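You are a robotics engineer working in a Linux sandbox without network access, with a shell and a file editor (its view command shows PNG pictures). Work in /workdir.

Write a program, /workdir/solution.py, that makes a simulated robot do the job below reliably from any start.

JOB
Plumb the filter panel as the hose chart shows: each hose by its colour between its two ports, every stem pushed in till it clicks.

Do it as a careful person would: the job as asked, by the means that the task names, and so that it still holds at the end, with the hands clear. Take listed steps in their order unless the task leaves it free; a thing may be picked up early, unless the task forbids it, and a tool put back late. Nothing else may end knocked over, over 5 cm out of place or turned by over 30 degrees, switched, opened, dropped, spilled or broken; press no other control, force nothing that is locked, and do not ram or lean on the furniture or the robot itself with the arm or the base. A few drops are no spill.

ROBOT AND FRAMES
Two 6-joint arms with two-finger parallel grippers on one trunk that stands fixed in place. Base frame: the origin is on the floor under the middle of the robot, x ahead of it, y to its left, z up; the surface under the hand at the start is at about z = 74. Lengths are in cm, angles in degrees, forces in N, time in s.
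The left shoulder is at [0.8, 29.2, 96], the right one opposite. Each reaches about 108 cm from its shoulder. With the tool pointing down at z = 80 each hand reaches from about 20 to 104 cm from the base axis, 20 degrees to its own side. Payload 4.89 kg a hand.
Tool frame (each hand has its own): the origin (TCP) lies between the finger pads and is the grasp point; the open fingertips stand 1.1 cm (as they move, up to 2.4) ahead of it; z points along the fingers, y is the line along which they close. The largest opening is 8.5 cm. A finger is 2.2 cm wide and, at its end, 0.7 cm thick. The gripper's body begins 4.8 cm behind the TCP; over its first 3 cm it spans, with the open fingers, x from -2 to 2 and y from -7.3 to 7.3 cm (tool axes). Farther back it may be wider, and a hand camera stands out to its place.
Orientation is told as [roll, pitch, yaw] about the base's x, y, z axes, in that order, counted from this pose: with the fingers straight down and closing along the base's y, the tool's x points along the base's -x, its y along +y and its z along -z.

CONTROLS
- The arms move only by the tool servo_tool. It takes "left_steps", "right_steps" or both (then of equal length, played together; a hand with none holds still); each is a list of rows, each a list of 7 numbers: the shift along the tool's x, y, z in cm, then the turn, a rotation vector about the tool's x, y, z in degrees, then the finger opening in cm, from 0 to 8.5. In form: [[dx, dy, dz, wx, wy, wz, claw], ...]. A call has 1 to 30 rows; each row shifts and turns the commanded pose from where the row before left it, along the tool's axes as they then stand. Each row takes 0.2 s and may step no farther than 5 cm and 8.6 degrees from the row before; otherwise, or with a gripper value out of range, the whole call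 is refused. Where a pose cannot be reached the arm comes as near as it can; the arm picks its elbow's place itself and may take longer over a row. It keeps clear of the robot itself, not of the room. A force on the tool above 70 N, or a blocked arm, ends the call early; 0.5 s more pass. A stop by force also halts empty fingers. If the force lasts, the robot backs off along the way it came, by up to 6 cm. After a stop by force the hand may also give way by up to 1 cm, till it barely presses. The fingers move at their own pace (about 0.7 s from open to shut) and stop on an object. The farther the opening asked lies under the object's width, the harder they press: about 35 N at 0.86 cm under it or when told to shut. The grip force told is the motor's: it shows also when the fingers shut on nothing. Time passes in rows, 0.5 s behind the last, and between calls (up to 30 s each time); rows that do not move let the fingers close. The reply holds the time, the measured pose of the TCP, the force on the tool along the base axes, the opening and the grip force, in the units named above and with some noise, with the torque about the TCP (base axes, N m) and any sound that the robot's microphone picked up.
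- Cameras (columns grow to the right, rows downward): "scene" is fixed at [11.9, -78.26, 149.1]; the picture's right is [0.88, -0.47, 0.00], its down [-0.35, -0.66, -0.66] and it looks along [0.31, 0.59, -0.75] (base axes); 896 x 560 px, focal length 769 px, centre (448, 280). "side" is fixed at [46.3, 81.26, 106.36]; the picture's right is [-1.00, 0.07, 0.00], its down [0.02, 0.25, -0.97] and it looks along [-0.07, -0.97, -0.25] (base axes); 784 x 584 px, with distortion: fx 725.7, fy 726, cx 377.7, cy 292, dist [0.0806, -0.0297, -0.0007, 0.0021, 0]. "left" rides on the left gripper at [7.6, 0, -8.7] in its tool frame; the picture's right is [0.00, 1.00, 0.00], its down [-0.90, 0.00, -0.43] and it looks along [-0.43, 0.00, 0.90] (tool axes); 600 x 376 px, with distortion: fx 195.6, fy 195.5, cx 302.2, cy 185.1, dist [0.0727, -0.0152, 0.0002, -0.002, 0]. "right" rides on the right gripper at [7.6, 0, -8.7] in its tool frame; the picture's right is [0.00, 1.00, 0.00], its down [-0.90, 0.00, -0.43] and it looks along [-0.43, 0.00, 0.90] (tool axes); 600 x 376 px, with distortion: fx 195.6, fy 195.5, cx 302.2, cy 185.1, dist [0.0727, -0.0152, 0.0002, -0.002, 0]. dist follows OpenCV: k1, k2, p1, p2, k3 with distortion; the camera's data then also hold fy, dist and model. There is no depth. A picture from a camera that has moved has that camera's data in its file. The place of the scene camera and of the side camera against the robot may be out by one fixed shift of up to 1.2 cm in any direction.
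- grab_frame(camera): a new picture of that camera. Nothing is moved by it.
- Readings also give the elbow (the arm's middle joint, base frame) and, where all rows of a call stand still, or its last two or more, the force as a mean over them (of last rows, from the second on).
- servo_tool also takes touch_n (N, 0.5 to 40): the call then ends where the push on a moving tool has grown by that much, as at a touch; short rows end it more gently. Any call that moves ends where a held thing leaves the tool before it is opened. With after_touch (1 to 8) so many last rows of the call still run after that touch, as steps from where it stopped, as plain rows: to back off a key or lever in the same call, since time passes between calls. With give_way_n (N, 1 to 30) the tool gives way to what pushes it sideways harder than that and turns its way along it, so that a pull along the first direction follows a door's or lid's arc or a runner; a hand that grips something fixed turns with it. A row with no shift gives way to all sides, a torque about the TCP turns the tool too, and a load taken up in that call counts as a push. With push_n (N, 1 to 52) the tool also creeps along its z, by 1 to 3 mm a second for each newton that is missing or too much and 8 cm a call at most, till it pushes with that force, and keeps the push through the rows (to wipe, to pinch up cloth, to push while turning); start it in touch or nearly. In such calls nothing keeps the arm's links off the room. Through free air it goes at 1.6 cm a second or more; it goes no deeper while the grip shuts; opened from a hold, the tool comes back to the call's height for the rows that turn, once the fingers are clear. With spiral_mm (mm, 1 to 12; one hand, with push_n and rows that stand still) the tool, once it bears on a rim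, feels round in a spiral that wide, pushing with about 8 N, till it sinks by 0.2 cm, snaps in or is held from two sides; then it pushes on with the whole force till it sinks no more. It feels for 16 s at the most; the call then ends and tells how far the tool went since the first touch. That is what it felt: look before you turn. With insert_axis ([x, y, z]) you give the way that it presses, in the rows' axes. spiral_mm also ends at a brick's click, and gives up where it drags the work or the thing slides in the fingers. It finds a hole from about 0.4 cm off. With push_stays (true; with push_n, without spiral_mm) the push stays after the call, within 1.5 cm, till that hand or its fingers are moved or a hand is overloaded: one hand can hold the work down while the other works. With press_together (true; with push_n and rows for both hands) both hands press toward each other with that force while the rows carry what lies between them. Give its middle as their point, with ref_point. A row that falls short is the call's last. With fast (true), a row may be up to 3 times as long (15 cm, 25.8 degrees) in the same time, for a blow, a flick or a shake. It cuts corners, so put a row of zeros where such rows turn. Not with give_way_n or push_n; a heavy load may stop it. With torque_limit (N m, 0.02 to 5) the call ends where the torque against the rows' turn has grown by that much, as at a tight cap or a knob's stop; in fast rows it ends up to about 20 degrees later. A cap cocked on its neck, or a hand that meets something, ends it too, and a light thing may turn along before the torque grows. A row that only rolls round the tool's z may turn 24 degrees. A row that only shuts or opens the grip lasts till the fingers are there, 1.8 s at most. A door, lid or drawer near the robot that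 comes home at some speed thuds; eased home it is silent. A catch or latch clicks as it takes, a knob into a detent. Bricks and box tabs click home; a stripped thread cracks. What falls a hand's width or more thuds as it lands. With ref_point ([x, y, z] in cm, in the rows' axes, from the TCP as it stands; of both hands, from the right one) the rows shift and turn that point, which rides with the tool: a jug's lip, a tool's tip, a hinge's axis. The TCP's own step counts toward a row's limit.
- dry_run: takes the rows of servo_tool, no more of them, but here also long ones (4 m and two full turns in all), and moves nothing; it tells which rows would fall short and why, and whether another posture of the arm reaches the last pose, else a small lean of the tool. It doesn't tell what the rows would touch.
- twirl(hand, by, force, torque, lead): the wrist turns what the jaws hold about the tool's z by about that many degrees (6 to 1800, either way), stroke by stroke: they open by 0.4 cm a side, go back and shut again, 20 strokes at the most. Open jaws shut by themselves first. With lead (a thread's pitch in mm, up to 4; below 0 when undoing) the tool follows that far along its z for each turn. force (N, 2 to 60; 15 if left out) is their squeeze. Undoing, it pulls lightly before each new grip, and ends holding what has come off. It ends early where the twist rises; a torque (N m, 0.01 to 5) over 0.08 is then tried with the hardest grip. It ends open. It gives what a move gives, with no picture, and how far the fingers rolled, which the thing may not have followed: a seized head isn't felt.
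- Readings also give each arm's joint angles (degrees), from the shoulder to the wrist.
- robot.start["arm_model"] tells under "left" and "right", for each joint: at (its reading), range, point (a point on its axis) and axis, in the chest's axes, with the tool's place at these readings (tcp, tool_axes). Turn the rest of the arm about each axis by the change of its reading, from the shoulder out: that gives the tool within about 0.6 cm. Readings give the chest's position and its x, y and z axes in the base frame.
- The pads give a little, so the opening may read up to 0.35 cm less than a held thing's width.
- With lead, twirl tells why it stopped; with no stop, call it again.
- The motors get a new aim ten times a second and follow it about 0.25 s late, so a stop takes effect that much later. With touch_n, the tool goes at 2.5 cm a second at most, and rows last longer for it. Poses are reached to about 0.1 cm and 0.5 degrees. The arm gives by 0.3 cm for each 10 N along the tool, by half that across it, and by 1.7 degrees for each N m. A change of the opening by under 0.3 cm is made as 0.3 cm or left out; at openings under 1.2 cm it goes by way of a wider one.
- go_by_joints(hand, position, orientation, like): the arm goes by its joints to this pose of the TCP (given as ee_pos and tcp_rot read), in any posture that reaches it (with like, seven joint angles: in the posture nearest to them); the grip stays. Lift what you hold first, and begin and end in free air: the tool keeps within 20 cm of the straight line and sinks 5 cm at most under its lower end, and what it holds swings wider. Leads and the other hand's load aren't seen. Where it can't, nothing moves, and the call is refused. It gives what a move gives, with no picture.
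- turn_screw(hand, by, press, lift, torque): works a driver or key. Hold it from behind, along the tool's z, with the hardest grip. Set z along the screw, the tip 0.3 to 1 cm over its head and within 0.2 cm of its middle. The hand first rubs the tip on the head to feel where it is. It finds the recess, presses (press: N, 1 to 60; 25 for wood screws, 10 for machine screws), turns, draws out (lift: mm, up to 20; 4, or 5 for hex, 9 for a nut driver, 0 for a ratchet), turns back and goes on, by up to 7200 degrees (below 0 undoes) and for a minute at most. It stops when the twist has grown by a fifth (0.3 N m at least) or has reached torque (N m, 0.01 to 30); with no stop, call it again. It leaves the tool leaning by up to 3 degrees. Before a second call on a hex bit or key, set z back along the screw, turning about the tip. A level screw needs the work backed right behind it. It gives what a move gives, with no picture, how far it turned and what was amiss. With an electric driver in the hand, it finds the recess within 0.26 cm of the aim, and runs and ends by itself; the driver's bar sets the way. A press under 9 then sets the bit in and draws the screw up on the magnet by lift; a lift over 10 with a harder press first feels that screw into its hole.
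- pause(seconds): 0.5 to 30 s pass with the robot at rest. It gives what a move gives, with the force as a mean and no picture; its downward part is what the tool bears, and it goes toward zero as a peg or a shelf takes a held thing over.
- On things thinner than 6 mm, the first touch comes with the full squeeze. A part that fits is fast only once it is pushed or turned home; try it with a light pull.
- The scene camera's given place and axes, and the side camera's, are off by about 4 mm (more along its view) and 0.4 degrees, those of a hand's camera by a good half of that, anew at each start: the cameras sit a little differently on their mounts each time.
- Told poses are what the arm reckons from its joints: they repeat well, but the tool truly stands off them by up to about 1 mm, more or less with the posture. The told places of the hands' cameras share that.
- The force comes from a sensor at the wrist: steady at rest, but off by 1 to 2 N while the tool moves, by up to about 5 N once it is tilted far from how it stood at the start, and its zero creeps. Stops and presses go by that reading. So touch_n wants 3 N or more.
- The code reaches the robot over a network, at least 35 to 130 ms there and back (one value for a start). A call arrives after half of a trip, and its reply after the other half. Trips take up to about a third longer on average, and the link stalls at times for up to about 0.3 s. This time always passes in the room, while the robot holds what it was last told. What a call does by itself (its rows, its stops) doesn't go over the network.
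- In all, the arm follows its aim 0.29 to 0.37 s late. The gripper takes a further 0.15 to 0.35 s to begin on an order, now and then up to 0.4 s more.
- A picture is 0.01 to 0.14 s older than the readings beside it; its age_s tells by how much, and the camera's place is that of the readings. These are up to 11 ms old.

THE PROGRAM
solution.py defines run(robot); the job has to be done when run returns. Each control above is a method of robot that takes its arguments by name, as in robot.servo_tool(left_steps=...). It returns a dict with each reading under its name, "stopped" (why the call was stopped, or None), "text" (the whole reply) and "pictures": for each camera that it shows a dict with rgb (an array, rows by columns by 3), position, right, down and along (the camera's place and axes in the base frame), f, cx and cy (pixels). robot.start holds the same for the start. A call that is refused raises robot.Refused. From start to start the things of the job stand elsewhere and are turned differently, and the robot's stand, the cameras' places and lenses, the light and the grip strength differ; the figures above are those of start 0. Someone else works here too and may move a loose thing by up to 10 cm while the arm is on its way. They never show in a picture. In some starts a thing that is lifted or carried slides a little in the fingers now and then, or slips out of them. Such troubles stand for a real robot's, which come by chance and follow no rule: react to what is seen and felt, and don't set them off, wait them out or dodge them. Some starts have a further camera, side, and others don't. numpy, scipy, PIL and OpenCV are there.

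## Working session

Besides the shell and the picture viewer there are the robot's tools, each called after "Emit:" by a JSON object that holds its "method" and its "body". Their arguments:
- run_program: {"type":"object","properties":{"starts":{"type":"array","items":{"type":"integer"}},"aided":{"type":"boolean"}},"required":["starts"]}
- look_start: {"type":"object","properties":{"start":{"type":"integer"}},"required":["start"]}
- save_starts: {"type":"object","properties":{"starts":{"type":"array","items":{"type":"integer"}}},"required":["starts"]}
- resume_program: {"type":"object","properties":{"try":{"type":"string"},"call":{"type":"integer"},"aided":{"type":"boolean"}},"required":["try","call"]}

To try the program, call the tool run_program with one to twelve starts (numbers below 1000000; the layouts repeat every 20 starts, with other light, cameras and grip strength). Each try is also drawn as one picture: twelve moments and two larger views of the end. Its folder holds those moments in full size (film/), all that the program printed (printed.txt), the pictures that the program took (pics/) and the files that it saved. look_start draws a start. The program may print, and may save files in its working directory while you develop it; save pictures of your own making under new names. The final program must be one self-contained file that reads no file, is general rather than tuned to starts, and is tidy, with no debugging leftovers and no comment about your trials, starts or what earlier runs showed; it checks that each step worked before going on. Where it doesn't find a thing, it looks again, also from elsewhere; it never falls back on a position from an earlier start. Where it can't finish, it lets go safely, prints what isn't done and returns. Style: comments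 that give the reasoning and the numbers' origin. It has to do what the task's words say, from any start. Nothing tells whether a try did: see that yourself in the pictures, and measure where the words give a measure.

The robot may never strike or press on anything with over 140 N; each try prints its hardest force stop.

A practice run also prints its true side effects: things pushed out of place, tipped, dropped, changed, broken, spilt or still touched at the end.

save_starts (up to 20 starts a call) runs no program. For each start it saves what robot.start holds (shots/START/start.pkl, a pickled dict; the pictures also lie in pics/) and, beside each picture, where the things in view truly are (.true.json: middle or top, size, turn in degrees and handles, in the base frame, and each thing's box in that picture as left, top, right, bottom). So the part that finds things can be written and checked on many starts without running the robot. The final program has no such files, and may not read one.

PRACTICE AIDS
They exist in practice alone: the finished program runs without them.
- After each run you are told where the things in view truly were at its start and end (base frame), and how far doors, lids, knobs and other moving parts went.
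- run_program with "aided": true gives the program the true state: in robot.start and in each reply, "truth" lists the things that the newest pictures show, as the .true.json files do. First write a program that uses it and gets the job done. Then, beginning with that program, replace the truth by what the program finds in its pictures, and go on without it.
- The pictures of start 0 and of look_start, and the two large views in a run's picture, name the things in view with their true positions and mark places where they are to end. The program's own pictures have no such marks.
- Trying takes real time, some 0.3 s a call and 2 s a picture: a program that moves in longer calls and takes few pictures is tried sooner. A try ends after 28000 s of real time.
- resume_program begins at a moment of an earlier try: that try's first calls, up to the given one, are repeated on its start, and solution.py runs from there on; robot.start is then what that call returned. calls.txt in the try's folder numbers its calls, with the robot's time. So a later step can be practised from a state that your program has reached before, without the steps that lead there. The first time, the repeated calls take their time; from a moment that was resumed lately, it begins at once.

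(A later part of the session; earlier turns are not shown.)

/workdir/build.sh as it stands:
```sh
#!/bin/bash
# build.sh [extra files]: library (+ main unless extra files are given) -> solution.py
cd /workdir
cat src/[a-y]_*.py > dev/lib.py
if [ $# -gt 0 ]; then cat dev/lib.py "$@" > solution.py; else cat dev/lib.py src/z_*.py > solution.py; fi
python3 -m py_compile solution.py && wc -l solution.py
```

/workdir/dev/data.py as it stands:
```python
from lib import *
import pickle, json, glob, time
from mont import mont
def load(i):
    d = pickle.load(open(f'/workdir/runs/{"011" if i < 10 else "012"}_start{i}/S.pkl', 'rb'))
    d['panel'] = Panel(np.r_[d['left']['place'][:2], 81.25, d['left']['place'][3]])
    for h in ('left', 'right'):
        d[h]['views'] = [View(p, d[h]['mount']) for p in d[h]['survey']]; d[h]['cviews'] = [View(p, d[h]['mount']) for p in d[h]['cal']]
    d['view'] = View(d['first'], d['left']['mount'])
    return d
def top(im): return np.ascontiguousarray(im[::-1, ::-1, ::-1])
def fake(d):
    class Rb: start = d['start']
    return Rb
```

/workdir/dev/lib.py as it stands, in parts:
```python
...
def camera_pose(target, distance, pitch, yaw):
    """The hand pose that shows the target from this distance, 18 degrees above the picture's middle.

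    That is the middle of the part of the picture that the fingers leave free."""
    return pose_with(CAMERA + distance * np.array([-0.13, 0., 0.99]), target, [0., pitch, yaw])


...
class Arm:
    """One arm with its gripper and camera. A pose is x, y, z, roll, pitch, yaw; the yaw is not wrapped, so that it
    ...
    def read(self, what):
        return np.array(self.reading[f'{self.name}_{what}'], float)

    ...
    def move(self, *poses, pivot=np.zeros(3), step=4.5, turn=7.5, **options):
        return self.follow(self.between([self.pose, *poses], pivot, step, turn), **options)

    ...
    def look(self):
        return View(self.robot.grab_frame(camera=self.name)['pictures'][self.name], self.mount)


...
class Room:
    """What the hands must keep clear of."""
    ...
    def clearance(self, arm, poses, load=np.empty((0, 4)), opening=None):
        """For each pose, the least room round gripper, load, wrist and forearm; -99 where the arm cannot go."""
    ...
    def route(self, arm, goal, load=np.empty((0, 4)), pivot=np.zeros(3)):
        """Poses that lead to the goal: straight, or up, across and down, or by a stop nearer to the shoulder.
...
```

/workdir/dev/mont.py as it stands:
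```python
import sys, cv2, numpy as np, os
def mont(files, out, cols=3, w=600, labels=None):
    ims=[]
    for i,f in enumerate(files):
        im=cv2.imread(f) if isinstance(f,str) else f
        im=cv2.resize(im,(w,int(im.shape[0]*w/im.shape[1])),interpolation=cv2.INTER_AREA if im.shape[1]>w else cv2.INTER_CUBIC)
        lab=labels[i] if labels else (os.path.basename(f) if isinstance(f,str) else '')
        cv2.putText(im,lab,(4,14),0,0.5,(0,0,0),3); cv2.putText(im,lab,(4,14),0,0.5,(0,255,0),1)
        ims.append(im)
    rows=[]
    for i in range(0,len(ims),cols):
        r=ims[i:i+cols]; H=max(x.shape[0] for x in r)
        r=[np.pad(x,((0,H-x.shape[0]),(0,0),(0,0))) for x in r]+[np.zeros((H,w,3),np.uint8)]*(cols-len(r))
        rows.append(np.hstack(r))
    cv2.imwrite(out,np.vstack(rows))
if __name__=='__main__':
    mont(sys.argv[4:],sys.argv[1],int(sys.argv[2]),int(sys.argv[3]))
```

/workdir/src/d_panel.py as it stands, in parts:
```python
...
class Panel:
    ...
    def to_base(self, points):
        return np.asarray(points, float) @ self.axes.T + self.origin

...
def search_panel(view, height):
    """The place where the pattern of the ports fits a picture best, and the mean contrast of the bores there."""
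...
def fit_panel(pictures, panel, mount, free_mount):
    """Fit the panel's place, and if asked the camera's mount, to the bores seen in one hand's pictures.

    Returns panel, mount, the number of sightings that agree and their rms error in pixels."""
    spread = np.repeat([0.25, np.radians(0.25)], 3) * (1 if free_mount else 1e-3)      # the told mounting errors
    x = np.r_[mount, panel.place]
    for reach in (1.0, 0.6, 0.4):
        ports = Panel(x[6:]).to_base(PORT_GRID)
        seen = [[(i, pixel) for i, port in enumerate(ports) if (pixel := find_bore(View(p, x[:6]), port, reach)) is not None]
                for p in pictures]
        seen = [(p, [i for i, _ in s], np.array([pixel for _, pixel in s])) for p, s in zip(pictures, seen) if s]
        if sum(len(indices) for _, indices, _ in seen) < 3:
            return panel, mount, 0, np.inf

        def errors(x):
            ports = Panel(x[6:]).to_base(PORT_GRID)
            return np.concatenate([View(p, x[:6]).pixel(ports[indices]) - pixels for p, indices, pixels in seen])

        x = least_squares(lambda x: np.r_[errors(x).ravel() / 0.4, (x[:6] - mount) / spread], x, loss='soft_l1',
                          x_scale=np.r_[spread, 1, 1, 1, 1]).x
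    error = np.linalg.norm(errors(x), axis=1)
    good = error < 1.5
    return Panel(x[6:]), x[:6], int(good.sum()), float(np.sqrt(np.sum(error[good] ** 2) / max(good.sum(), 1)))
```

View /workdir/v/a.png

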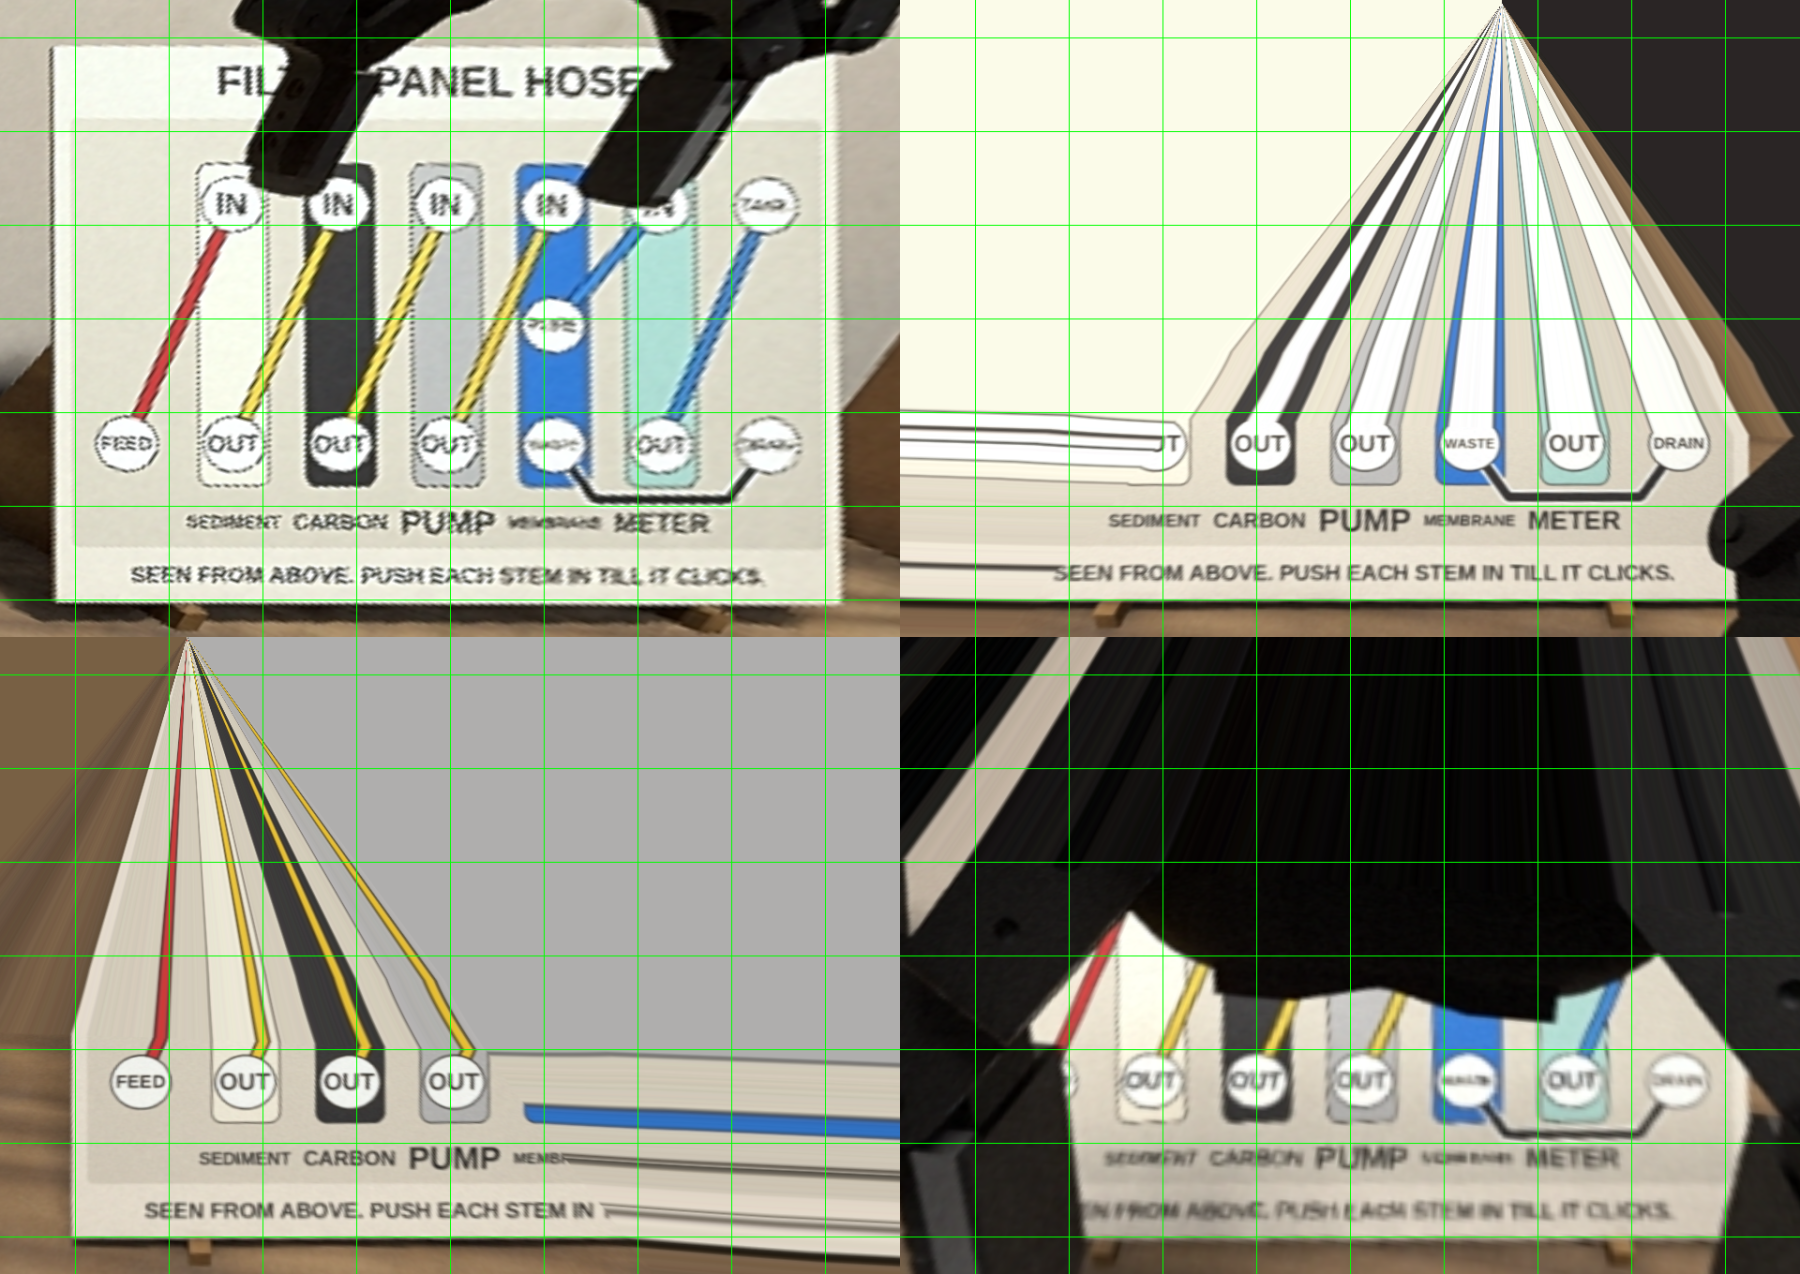

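View /workdir/v/b.png

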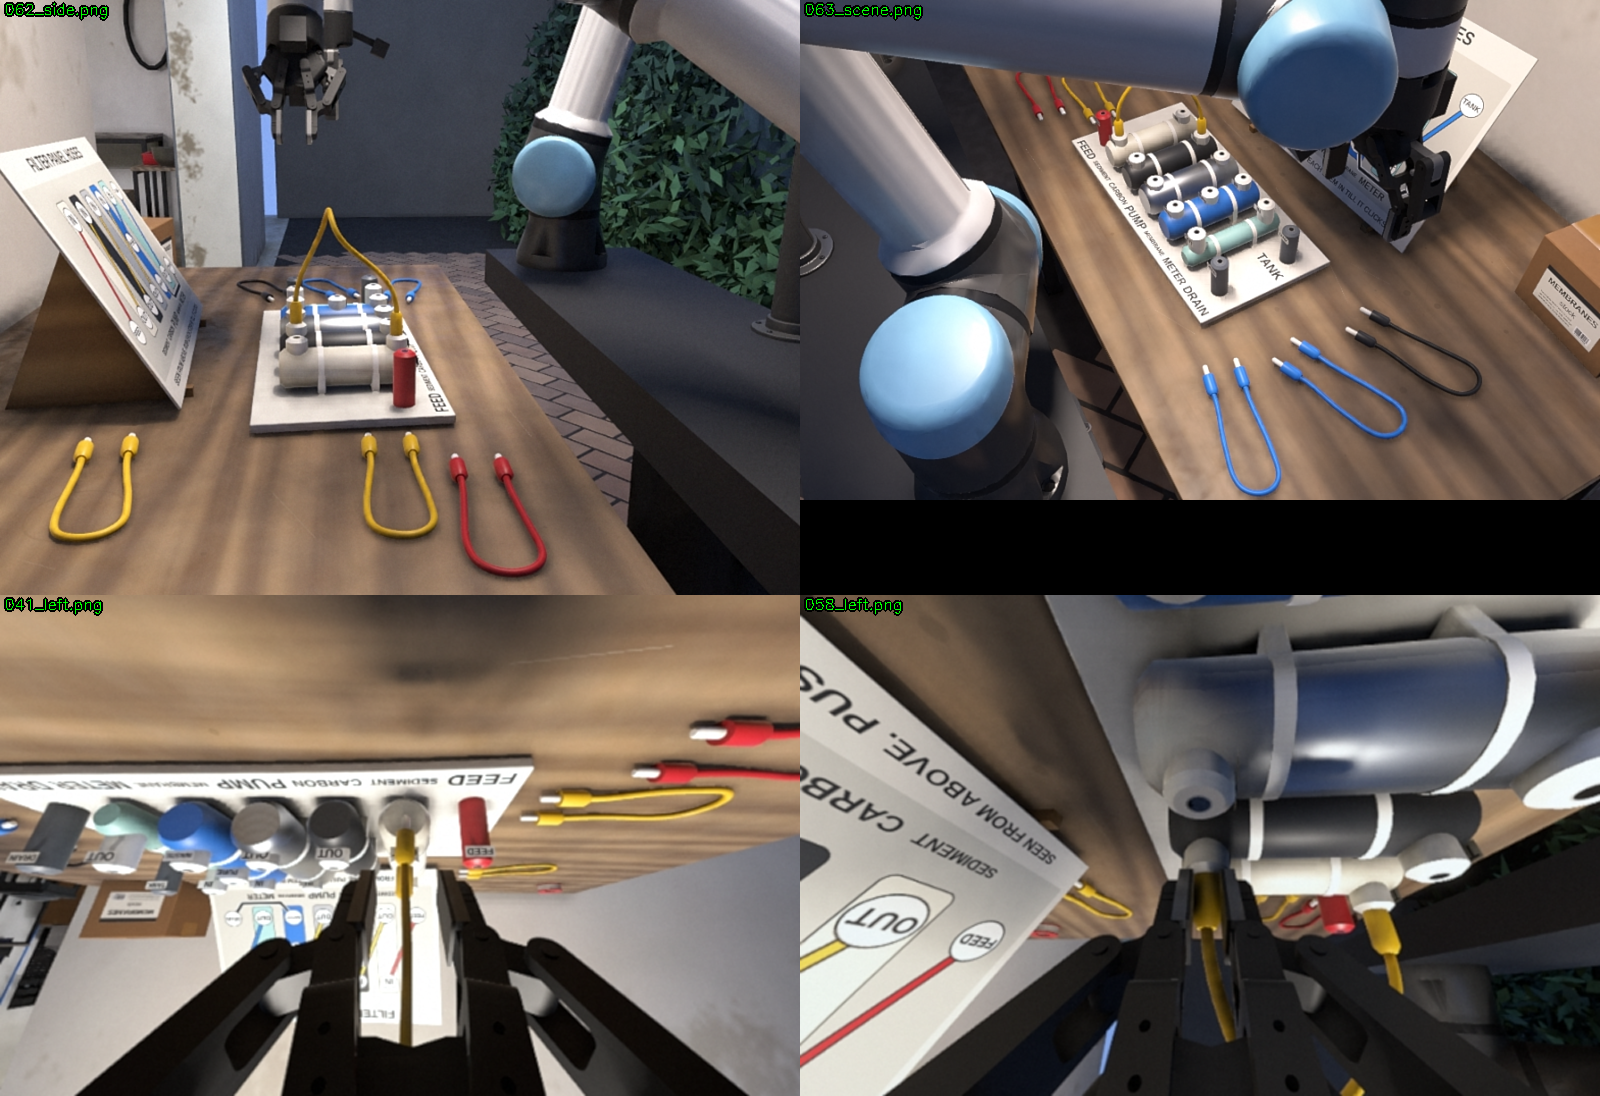

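```bash
cd /workdir && python3 - <<'E'
import re
s=open('src/d_panel.py').read()
s=s.replace("""        x = least_squares(lambda x: np.r_[errors(x).ravel() / 0.4, (x[:6] - mount) / spread], x, loss='soft_l1',
                          x_scale=np.r_[spread, 1, 1, 1, 1]).x""","""        x = least_squares(lambda x: np.r_[errors(x).ravel() / 0.4, (x - expected) / spread], x, loss='soft_l1', x_scale=spread).x""")
s=s.replace("""    spread = np.repeat([0.25, np.radians(0.25)], 3) * (1 if free_mount else 1e-3)      # the told mounting errors
    x = np.r_[mount, panel.place]
""","""    # Spreads: the told mounting errors; the panel may slide and turn, but it stands on the table.
    spread = np.r_[np.repeat([0.25, np.radians(0.25)], 3) * (1 if free_mount else 1e-3), 1, 1, 0.03, 1]
    x = expected = np.r_[mount, panel.place]
""")
open('src/d_panel.py','w').write(s)
E
cat > dev/collect2.py <<'E'
import pickle, time
def run(robot):
    L, R = Arm(robot, 'left'), Arm(robot, 'right'); room = Room()
    out = dict(start={k: v for k, v in robot.start.items()})
    def go(a, pose):
        if room.clearance(a, pose)[0] < 1.5: return False
        r = room.route(a, pose)
        if r is None: print('no route'); return False
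        s = a.move(*r)
        if s: print('odd', s)
        return True
    park = lambda a: go(a, np.array([42, a.side * 58, 112, 0, 0, 0.]))
    park(R)
    go(L, camera_pose(np.array([54, 0, 81.]), 33, 8, 0))
    v = L.look(); out['first'] = v.picture
    panel, score = search_panel(v, 81.25); room.panel = panel
    out['chart'] = []
    for y in (10, -4):
        if any(go(L, camera_pose(panel.to_base([31, y, 7]), d, p, panel.yaw)) for d in (38, 44, 50, 56) for p in (-52, -45)): out['chart'].append(L.look().picture)
    for a in (L, R):
        pics = []
        for yaw in (-90, 0, 90)[::a.side]:
            c = [camera_pose(panel.to_base([0, y * a.side + yaw / 25, 0]), 24, p, panel.yaw + yaw) for y in (0, 5, 10, 15) for p in ((25, 5, -15) if yaw else (5, -15))]
            if any(go(a, p) for p in c): pics.append(a.look().picture)
        pa, a.mount, n, rms = fit_panel(pics, panel, a.mount, True)
        out[a.name] = dict(cal=pics, place=pa.place, mount=a.mount, survey=[])
        for x, y in [(-14, 20), (-14, 30), (-14, 40), (14, 40), (14, 30), (14, 20)]:
            if any(go(a, camera_pose(pa.to_base([x, a.side * y, -7]), 26 + e, 8, pa.yaw + 90 * a.side)) for e in (0, 4, 8, 12)): out[a.name]['survey'].append(a.look().picture)
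        print(a.name, len(out['chart']), len(pics), pa.place.round(2), n, round(rms, 2), len(out[a.name]['survey']))
        if a is L: park(L)
    pickle.dump(out, open('S.pkl', 'wb'))
E
./build.sh dev/collect2.py
```

```text
688 solution.py
```

Emit:
{"method": "run_program", "body": {"starts": [1,10,16,13,7,0,2,4]}}

```text
start 1: the program ran to its end; ended at 53 s after 40 calls; force stops 0; side effects: none; picture: runs/013_start1/film.png
truly, at the start (base frame, cm): red hose middle [29.6, 20.4, 74.4]; red hose plug middle [32.9, 11.8, 74.7], turned -146.0 degrees; red hose plug middle [36.2, 14.0, 74.7], turned -148.0 degrees; yellow hose middle [45.7, 34.2, 74.4]; yellow hose plug middle [42.4, 25.7, 74.7], turned 10.0 degrees; yellow hose plug middle [46.3, 25.1, 74.7], turned 163.0 degrees; yellow hose middle [56.3, 35.6, 75.1]; yellow hose plug middle [47.7, 32.7, 75.3], turned -74.0 degrees; yellow hose plug middle [49.2, 29.9, 74.7], turned -64.0 degrees; yellow hose middle [59.5, 36.6, 74.7]; yellow hose plug middle [66.7, 32.0, 75.0], turned 35.0 degrees; yellow hose plug middle [65.3, 30.2, 74.7], turned 35.0 degrees; blue hose middle [41.4, -40.3, 74.4]; blue hose plug middle [38.2, -31.7, 74.7], turned 16.0 degrees; blue hose plug middle [42.1, -31.1, 74.7], turned 75.0 degrees; blue hose middle [48.2, -42.0, 74.4]
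truly, at the end (base frame, cm): red hose middle [29.6, 20.4, 74.4]; red hose plug middle [32.9, 11.8, 74.7], turned -146.0 degrees; red hose plug middle [36.2, 14.0, 74.7], turned -148.0 degrees; yellow hose middle [45.7, 34.2, 74.4]; yellow hose plug middle [42.4, 25.7, 74.7], turned 10.0 degrees; yellow hose plug middle [46.3, 25.1, 74.7], turned 163.0 degrees; yellow hose middle [56.3, 35.6, 75.1]; yellow hose plug middle [47.7, 32.7, 75.3], turned -74.0 degrees; yellow hose plug middle [49.2, 29.9, 74.7], turned -64.0 degrees; yellow hose middle [59.5, 36.6, 74.7]; yellow hose plug middle [66.7, 32.0, 75.0], turned 35.0 degrees; yellow hose plug middle [65.3, 30.2, 74.7], turned 35.0 degrees; blue hose middle [41.4, -40.3, 74.4]; blue hose plug middle [38.2, -31.7, 74.7], turned 16.0 degrees; blue hose plug middle [42.1, -31.1, 74.7], turned 75.0 degrees; blue hose middle [48.2, -42.0, 74.4]
left 2 3 [53.4  -4.54 81.28 -7.9 ] 27 0.24 5
right 2 3 [53.32 -4.67 81.27 -8.07] 26 0.14 5

start 10: the program ran to its end; ended at 58 s after 40 calls; force stops 0; side effects: none; picture: runs/013_start10/film.png
truly, at the start (base frame, cm): red hose middle [49.6, 29.4, 74.7]; red hose plug middle [45.7, 21.0, 74.7], turned -39.0 degrees; red hose plug middle [42.0, 24.1, 74.8], turned -64.0 degrees; yellow hose middle [54.9, 26.6, 74.4]; yellow hose plug middle [55.4, 17.7, 74.7], turned -169.0 degrees; yellow hose plug middle [57.3, 18.0, 74.7], turned 8.0 degrees; yellow hose middle [61.3, 27.6, 74.4]; yellow hose plug middle [61.6, 18.4, 74.7], turned 21.0 degrees; yellow hose plug middle [65.3, 19.5, 74.7], turned 18.0 degrees; yellow hose middle [73.9, 27.1, 74.4]; yellow hose plug middle [69.7, 19.0, 74.7], turned -9.0 degrees; yellow hose plug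 middle [73.6, 18.0, 74.7], turned 160.0 degrees; blue hose middle [49.6, -46.4, 74.4]; blue hose plug middle [47.8, -37.5, 74.7], turned 9.0 degrees; blue hose plug middle [51.8, -37.5, 74.7], turned 168.0 degrees; blue hose middle [56.5, -49.5, 74.5]
truly, at the end (base frame, cm): red hose middle [49.6, 29.4, 74.7]; red hose plug middle [45.7, 21.0, 74.7], turned -39.0 degrees; red hose plug middle [42.0, 24.1, 74.8], turned -64.0 degrees; yellow hose middle [54.9, 26.6, 74.4]; yellow hose plug middle [55.4, 17.7, 74.7], turned -169.0 degrees; yellow hose plug middle [57.3, 18.0, 74.7], turned 8.0 degrees; yellow hose middle [61.3, 27.6, 74.4]; yellow hose plug middle [61.6, 18.4, 74.7], turned 21.0 degrees; yellow hose plug middle [65.3, 19.5, 74.7], turned 18.0 degrees; yellow hose middle [73.9, 27.1, 74.4]; yellow hose plug middle [69.7, 19.0, 74.7], turned -9.0 degrees; yellow hose plug middle [73.6, 18.0, 74.7], turned 160.0 degrees; blue hose middle [49.6, -46.4, 74.4]; blue hose plug middle [47.8, -37.5, 74.7], turned 9.0 degrees; blue hose plug middle [51.8, -37.5, 74.7], turned 168.0 degrees; blue hose middle [56.5, -49.5, 74.5]
left 2 3 [60.1  -9.84 81.26 11.78] 26 0.27 5
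right 2 3 [60.12 -9.85 81.25 12.1 ] 27 0.16 5

start 16: the program ran to its end; ended at 55 s after 40 calls; force stops 0; side effects: none; picture: runs/013_start16/film.png
truly, at the start (base frame, cm): red hose middle [42.4, 37.5, 74.4]; red hose plug middle [38.0, 29.5, 74.7], turned -10.0 degrees; red hose plug middle [41.9, 28.3, 74.7], turned 159.0 degrees; yellow hose middle [49.4, 40.6, 74.4]; yellow hose plug middle [46.4, 32.0, 74.7], turned -1.0 degrees; yellow hose plug middle [50.4, 31.5, 74.7], turned 168.0 degrees; yellow hose middle [59.2, 38.8, 74.4]; yellow hose plug middle [56.2, 30.2, 74.7], turned -1.0 degrees; yellow hose plug middle [60.1, 29.7, 74.7], turned 168.0 degrees; yellow hose middle [75.0, 37.5, 74.4]; yellow hose plug middle [69.9, 29.9, 74.7], turned -15.0 degrees; yellow hose plug middle [73.7, 28.5, 74.7], turned 153.0 degrees; blue hose middle [44.9, -41.6, 74.4]; blue hose plug middle [44.6, -32.5, 74.7], turned 8.0 degrees; blue hose plug middle [48.6, -33.3, 74.7], turned 140.0 degrees; blue hose middle [56.5, -39.2, 74.6]
truly, at the end (base frame, cm): red hose middle [42.4, 37.5, 74.4]; red hose plug middle [38.0, 29.5, 74.7], turned -10.0 degrees; red hose plug middle [41.9, 28.3, 74.7], turned 159.0 degrees; yellow hose middle [49.4, 40.6, 74.4]; yellow hose plug middle [46.4, 32.0, 74.7], turned -1.0 degrees; yellow hose plug middle [50.4, 31.5, 74.7], turned 168.0 degrees; yellow hose middle [59.2, 38.8, 74.4]; yellow hose plug middle [56.2, 30.2, 74.7], turned -1.0 degrees; yellow hose plug middle [60.1, 29.7, 74.7], turned 168.0 degrees; yellow hose middle [75.0, 37.5, 74.4]; yellow hose plug middle [69.9, 29.9, 74.7], turned -15.0 degrees; yellow hose plug middle [73.7, 28.5, 74.7], turned 153.0 degrees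; blue hose middle [44.9, -41.6, 74.4]; blue hose plug middle [44.6, -32.5, 74.7], turned 8.0 degrees; blue hose plug middle [48.6, -33.3, 74.7], turned 140.0 degrees; blue hose middle [56.5, -39.2, 74.6]
left 2 3 [54.43 -0.3  81.26 -9.36] 30 0.18 5
right 2 3 [54.43 -0.25 81.26 -9.65] 29 0.18 5

start 13: the program ran to its end; ended at 53 s after 36 calls; force stops 0; side effects: none; picture: runs/013_start13/film.png
truly, at the start (base frame, cm): red hose middle [62.4, 38.2, 74.4]; red hose plug middle [59.1, 29.7, 74.7], turned -2.0 degrees; red hose plug middle [63.1, 29.1, 74.7], turned 167.0 degrees; yellow hose middle [73.3, 38.9, 74.4]; yellow hose plug middle [68.9, 30.9, 74.7], turned -10.0 degrees; yellow hose plug middle [72.8, 29.8, 74.7], turned 159.0 degrees; yellow hose middle [79.7, 36.6, 74.4]; yellow hose plug middle [77.8, 27.8, 74.7], turned 177.0 degrees; yellow hose plug middle [81.8, 27.6, 74.7], turned 174.0 degrees; yellow hose middle [86.7, 40.1, 74.4]; yellow hose plug middle [86.6, 30.9, 74.7], turned 17.0 degrees; yellow hose plug middle [90.5, 31.9, 74.7], turned -172.0 degrees; blue hose middle [59.9, -36.9, 74.4]; blue hose plug middle [57.0, -28.3, 74.7], turned 26.0 degrees; blue hose plug middle [60.9, -27.9, 74.7], turned 157.0 degrees; blue hose middle [75.6, -37.6, 74.4]
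truly, at the end (base frame, cm): red hose middle [62.4, 38.2, 74.4]; red hose plug middle [59.1, 29.7, 74.7], turned -2.0 degrees; red hose plug middle [63.1, 29.1, 74.7], turned 167.0 degrees; yellow hose middle [73.3, 38.9, 74.4]; yellow hose plug middle [68.9, 30.9, 74.7], turned -10.0 degrees; yellow hose plug middle [72.8, 29.8, 74.7], turned 159.0 degrees; yellow hose middle [79.7, 36.6, 74.4]; yellow hose plug middle [77.8, 27.8, 74.7], turned 177.0 degrees; yellow hose plug middle [81.8, 27.6, 74.7], turned 174.0 degrees; yellow hose middle [86.7, 40.1, 74.4]; yellow hose plug middle [86.6, 30.9, 74.7], turned 17.0 degrees; yellow hose plug middle [90.5, 31.9, 74.7], turned -172.0 degrees; blue hose middle [59.9, -36.9, 74.4]; blue hose plug middle [57.0, -28.3, 74.7], turned 26.0 degrees; blue hose plug middle [60.9, -27.9, 74.7], turned 157.0 degrees; blue hose middle [75.6, -37.6, 74.4]
left 2 3 [ 78.03  -0.28  81.23 -12.96] 27 0.13 3
right 2 3 [ 78.02  -0.32  81.26 -12.56] 30 0.13 5

start 7: the program ran to its end; ended at 54 s after 40 calls; force stops 0; side effects: none; picture: runs/013_start7/film.png
truly, at the start (base frame, cm): red hose middle [48.7, 50.1, 74.4]; red hose plug middle [51.0, 41.3, 74.7], turned 38.0 degrees; red hose plug middle [54.6, 43.1, 74.7], turned 175.0 degrees; yellow hose middle [55.8, 38.3, 74.4]; yellow hose plug middle [51.1, 30.3, 74.7], turned 7.0 degrees; yellow hose plug middle [55.0, 30.7, 74.7], turned -175.0 degrees; yellow hose middle [67.5, 50.0, 74.4]; yellow hose plug middle [65.7, 41.1, 74.7], turned 7.0 degrees; yellow hose plug middle [69.7, 41.2, 74.7], turned 176.0 degrees; yellow hose middle [77.4, 49.8, 74.4]; yellow hose plug middle [78.3, 40.7, 74.7], turned 24.0 degrees; yellow hose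 plug middle [82.1, 42.0, 74.7], turned -167.0 degrees; blue hose middle [54.7, -20.4, 74.4]; blue hose plug middle [52.5, -11.5, 74.7], turned 20.0 degrees; blue hose plug middle [56.5, -11.4, 74.7], turned 152.0 degrees; blue hose middle [62.2, -25.1, 74.4]
truly, at the end (base frame, cm): red hose middle [48.7, 50.1, 74.4]; red hose plug middle [51.0, 41.3, 74.7], turned 38.0 degrees; red hose plug middle [54.6, 43.1, 74.7], turned 175.0 degrees; yellow hose middle [55.8, 38.3, 74.4]; yellow hose plug middle [51.1, 30.3, 74.7], turned 7.0 degrees; yellow hose plug middle [55.0, 30.7, 74.7], turned -175.0 degrees; yellow hose middle [67.5, 50.0, 74.4]; yellow hose plug middle [65.7, 41.1, 74.7], turned 7.0 degrees; yellow hose plug middle [69.7, 41.2, 74.7], turned 176.0 degrees; yellow hose middle [77.4, 49.8, 74.4]; yellow hose plug middle [78.3, 40.7, 74.7], turned 24.0 degrees; yellow hose plug middle [82.1, 42.0, 74.7], turned -167.0 degrees; blue hose middle [54.7, -20.4, 74.4]; blue hose plug middle [52.5, -11.5, 74.7], turned 20.0 degrees; blue hose plug middle [56.5, -11.4, 74.7], turned 152.0 degrees; blue hose middle [62.2, -25.1, 74.4]
left 2 3 [69.31 11.32 81.24 -0.25] 27 0.13 5
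right 2 3 [ 6.929e+01  1.125e+01  8.124e+01 -4.000e-02] 27 0.12 5

start 0: the program ran to its end; ended at 57 s after 40 calls; force stops 0; side effects: none; picture: runs/013_start0/film.png
truly, at the start (base frame, cm): red hose middle [33.3, 30.3, 74.4]; red hose plug middle [30.8, 21.5, 74.7], turned 4.0 degrees; red hose plug middle [34.8, 21.3, 74.7], turned 173.0 degrees; yellow hose middle [40.6, 25.2, 74.4]; yellow hose plug middle [38.5, 16.3, 74.7], turned 5.0 degrees; yellow hose plug middle [42.5, 16.3, 74.7], turned 174.0 degrees; yellow hose middle [51.3, 30.3, 74.4]; yellow hose plug middle [47.6, 22.0, 74.7], turned -5.0 degrees; yellow hose plug middle [51.5, 21.2, 74.7], turned 163.0 degrees; yellow hose middle [65.6, 23.7, 74.4]; yellow hose plug middle [65.1, 14.5, 74.7], turned 15.0 degrees; yellow hose plug middle [69.0, 15.2, 74.7], turned -176.0 degrees; blue hose middle [32.4, -48.6, 74.4]; blue hose plug middle [32.4, -39.4, 74.7], turned 7.0 degrees; blue hose plug middle [36.3, -40.3, 74.7], turned 139.0 degrees; blue hose middle [47.0, -49.9, 74.4]
truly, at the end (base frame, cm): red hose middle [33.3, 30.3, 74.4]; red hose plug middle [30.8, 21.5, 74.7], turned 4.0 degrees; red hose plug middle [34.8, 21.3, 74.7], turned 173.0 degrees; yellow hose middle [40.6, 25.2, 74.4]; yellow hose plug middle [38.5, 16.3, 74.7], turned 5.0 degrees; yellow hose plug middle [42.5, 16.3, 74.7], turned 174.0 degrees; yellow hose middle [51.3, 30.3, 74.4]; yellow hose plug middle [47.6, 22.0, 74.7], turned -5.0 degrees; yellow hose plug middle [51.5, 21.2, 74.7], turned 163.0 degrees; yellow hose middle [65.6, 23.7, 74.4]; yellow hose plug middle [65.1, 14.5, 74.7], turned 15.0 degrees; yellow hose plug middle [69.0, 15.2, 74.7], turned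 -176.0 degrees; blue hose middle [32.4, -48.6, 74.4]; blue hose plug middle [32.4, -39.4, 74.7], turned 7.0 degrees; blue hose plug middle [36.3, -40.3, 74.7], turned 139.0 degrees; blue hose middle [47.0, -49.9, 74.4]
left 2 3 [44.59 -9.79 81.26  2.85] 27 0.17 5
right 2 3 [44.6  -9.8  81.26  2.8 ] 29 0.21 5

start 2: the program ran to its end; ended at 51 s after 40 calls; force stops 0; side effects: none; picture: runs/013_start2/film.png
truly, at the start (base frame, cm): red hose middle [37.4, 26.3, 74.4]; red hose plug middle [38.7, 17.3, 74.7], turned 28.0 degrees; red hose plug middle [42.5, 18.7, 74.7], turned -164.0 degrees; yellow hose middle [48.1, 25.8, 74.4]; yellow hose plug middle [46.3, 16.8, 74.7], turned 7.0 degrees; yellow hose plug middle [50.3, 16.9, 74.7], turned 176.0 degrees; yellow hose middle [55.5, 28.9, 74.4]; yellow hose plug middle [55.8, 19.8, 74.7], turned 20.0 degrees; yellow hose plug middle [59.7, 20.8, 74.7], turned -171.0 degrees; yellow hose middle [72.4, 25.9, 74.4]; yellow hose plug middle [67.1, 18.4, 74.7], turned -16.0 degrees; yellow hose plug middle [70.8, 16.9, 74.7], turned 152.0 degrees; blue hose middle [35.9, -39.0, 74.4]; blue hose plug middle [36.2, -29.9, 74.7], turned 5.0 degrees; blue hose plug middle [40.1, -30.9, 74.7], turned 139.0 degrees; blue hose middle [53.4, -48.7, 74.4]
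truly, at the end (base frame, cm): red hose middle [37.4, 26.3, 74.4]; red hose plug middle [38.7, 17.3, 74.7], turned 28.0 degrees; red hose plug middle [42.5, 18.7, 74.7], turned -164.0 degrees; yellow hose middle [48.1, 25.8, 74.4]; yellow hose plug middle [46.3, 16.8, 74.7], turned 7.0 degrees; yellow hose plug middle [50.3, 16.9, 74.7], turned 176.0 degrees; yellow hose middle [55.5, 28.9, 74.4]; yellow hose plug middle [55.8, 19.8, 74.7], turned 20.0 degrees; yellow hose plug middle [59.7, 20.8, 74.7], turned -171.0 degrees; yellow hose middle [72.4, 25.9, 74.4]; yellow hose plug middle [67.1, 18.4, 74.7], turned -16.0 degrees; yellow hose plug middle [70.8, 16.9, 74.7], turned 152.0 degrees; blue hose middle [35.9, -39.0, 74.4]; blue hose plug middle [36.2, -29.9, 74.7], turned 5.0 degrees; blue hose plug middle [40.1, -30.9, 74.7], turned 139.0 degrees; blue hose middle [53.4, -48.7, 74.4]
left 2 3 [57.39 -9.29 81.25  4.13] 27 0.22 5
right 2 3 [57.45 -9.15 81.23  4.27] 29 0.23 5

start 4: the program ran to its end; ended at 52 s after 40 calls; force stops 0; side effects: none; picture: runs/013_start4/film.png
truly, at the start (base frame, cm): red hose middle [40.9, 27.9, 74.4]; red hose plug middle [45.4, 19.9, 74.7], turned 47.0 degrees; red hose plug middle [48.0, 22.3, 74.7], turned -146.0 degrees; yellow hose middle [65.9, 20.2, 75.1]; yellow hose plug middle [60.8, 12.0, 76.2], turned -178.0 degrees; yellow hose plug middle [56.2, 18.8, 74.7], turned 105.0 degrees; yellow hose middle [68.6, 32.5, 74.4]; yellow hose plug middle [62.6, 25.8, 74.7], turned 147.0 degrees; yellow hose plug middle [65.0, 24.2, 74.7], turned -38.0 degrees; yellow hose middle [81.9, 28.5, 74.5]; yellow hose plug middle [80.6, 18.6, 74.8], turned -107.0 degrees; yellow hose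 plug middle [73.0, 24.0, 74.8], turned -138.0 degrees; blue hose middle [52.0, -42.4, 74.4]; blue hose plug middle [45.3, -36.3, 74.7], turned 34.0 degrees; blue hose plug middle [48.7, -33.7, 74.7], turned 35.0 degrees; blue hose middle [58.6, -42.4, 74.6]
truly, at the end (base frame, cm): red hose middle [40.9, 27.9, 74.4]; red hose plug middle [45.4, 19.9, 74.7], turned 47.0 degrees; red hose plug middle [48.0, 22.3, 74.7], turned -146.0 degrees; yellow hose middle [65.9, 20.2, 75.1]; yellow hose plug middle [60.8, 12.0, 76.2], turned -178.0 degrees; yellow hose plug middle [56.2, 18.8, 74.7], turned 105.0 degrees; yellow hose middle [68.6, 32.5, 74.4]; yellow hose plug middle [62.6, 25.8, 74.7], turned 147.0 degrees; yellow hose plug middle [65.0, 24.2, 74.7], turned -38.0 degrees; yellow hose middle [81.9, 28.5, 74.5]; yellow hose plug middle [80.6, 18.6, 74.8], turned -107.0 degrees; yellow hose plug middle [73.0, 24.0, 74.8], turned -138.0 degrees; blue hose middle [52.0, -42.4, 74.4]; blue hose plug middle [45.3, -36.3, 74.7], turned 34.0 degrees; blue hose plug middle [48.7, -33.7, 74.7], turned 35.0 degrees; blue hose middle [58.6, -42.4, 74.6]
left 2 3 [57.65 -4.47 81.25 -8.87] 30 0.14 5
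right 2 3 [57.6  -4.39 81.24 -8.73] 31 0.26 5
```

```bash
cd /workdir/dev && python3 - <<'E'
s=open('data.py').read()
s=s.replace("def load(i):\n    d = pickle.load(open(f'/workdir/runs/{\"011\" if i < 10 else \"012\"}_start{i}/S.pkl', 'rb'))","def load(i, new=False):\n    d = pickle.load(open(f'/workdir/runs/{\"013\" if new else \"011\" if i < 10 else \"012\"}_start{i}/S.pkl', 'rb'))")
open('data.py','w').write(s)
E
python3 - <<'E'
from data import *
ims=[];labs=[]
for i in (1,10,16,13,7,0,2,4):
    d=load(i,True); ims.append(np.ascontiguousarray(d['chart'][i%2]['rgb'][:230,100:500,::-1])); labs.append(str(i))
mont(ims,'../v/a.png',3,560,labs)
E
```

```text
(no output)
```

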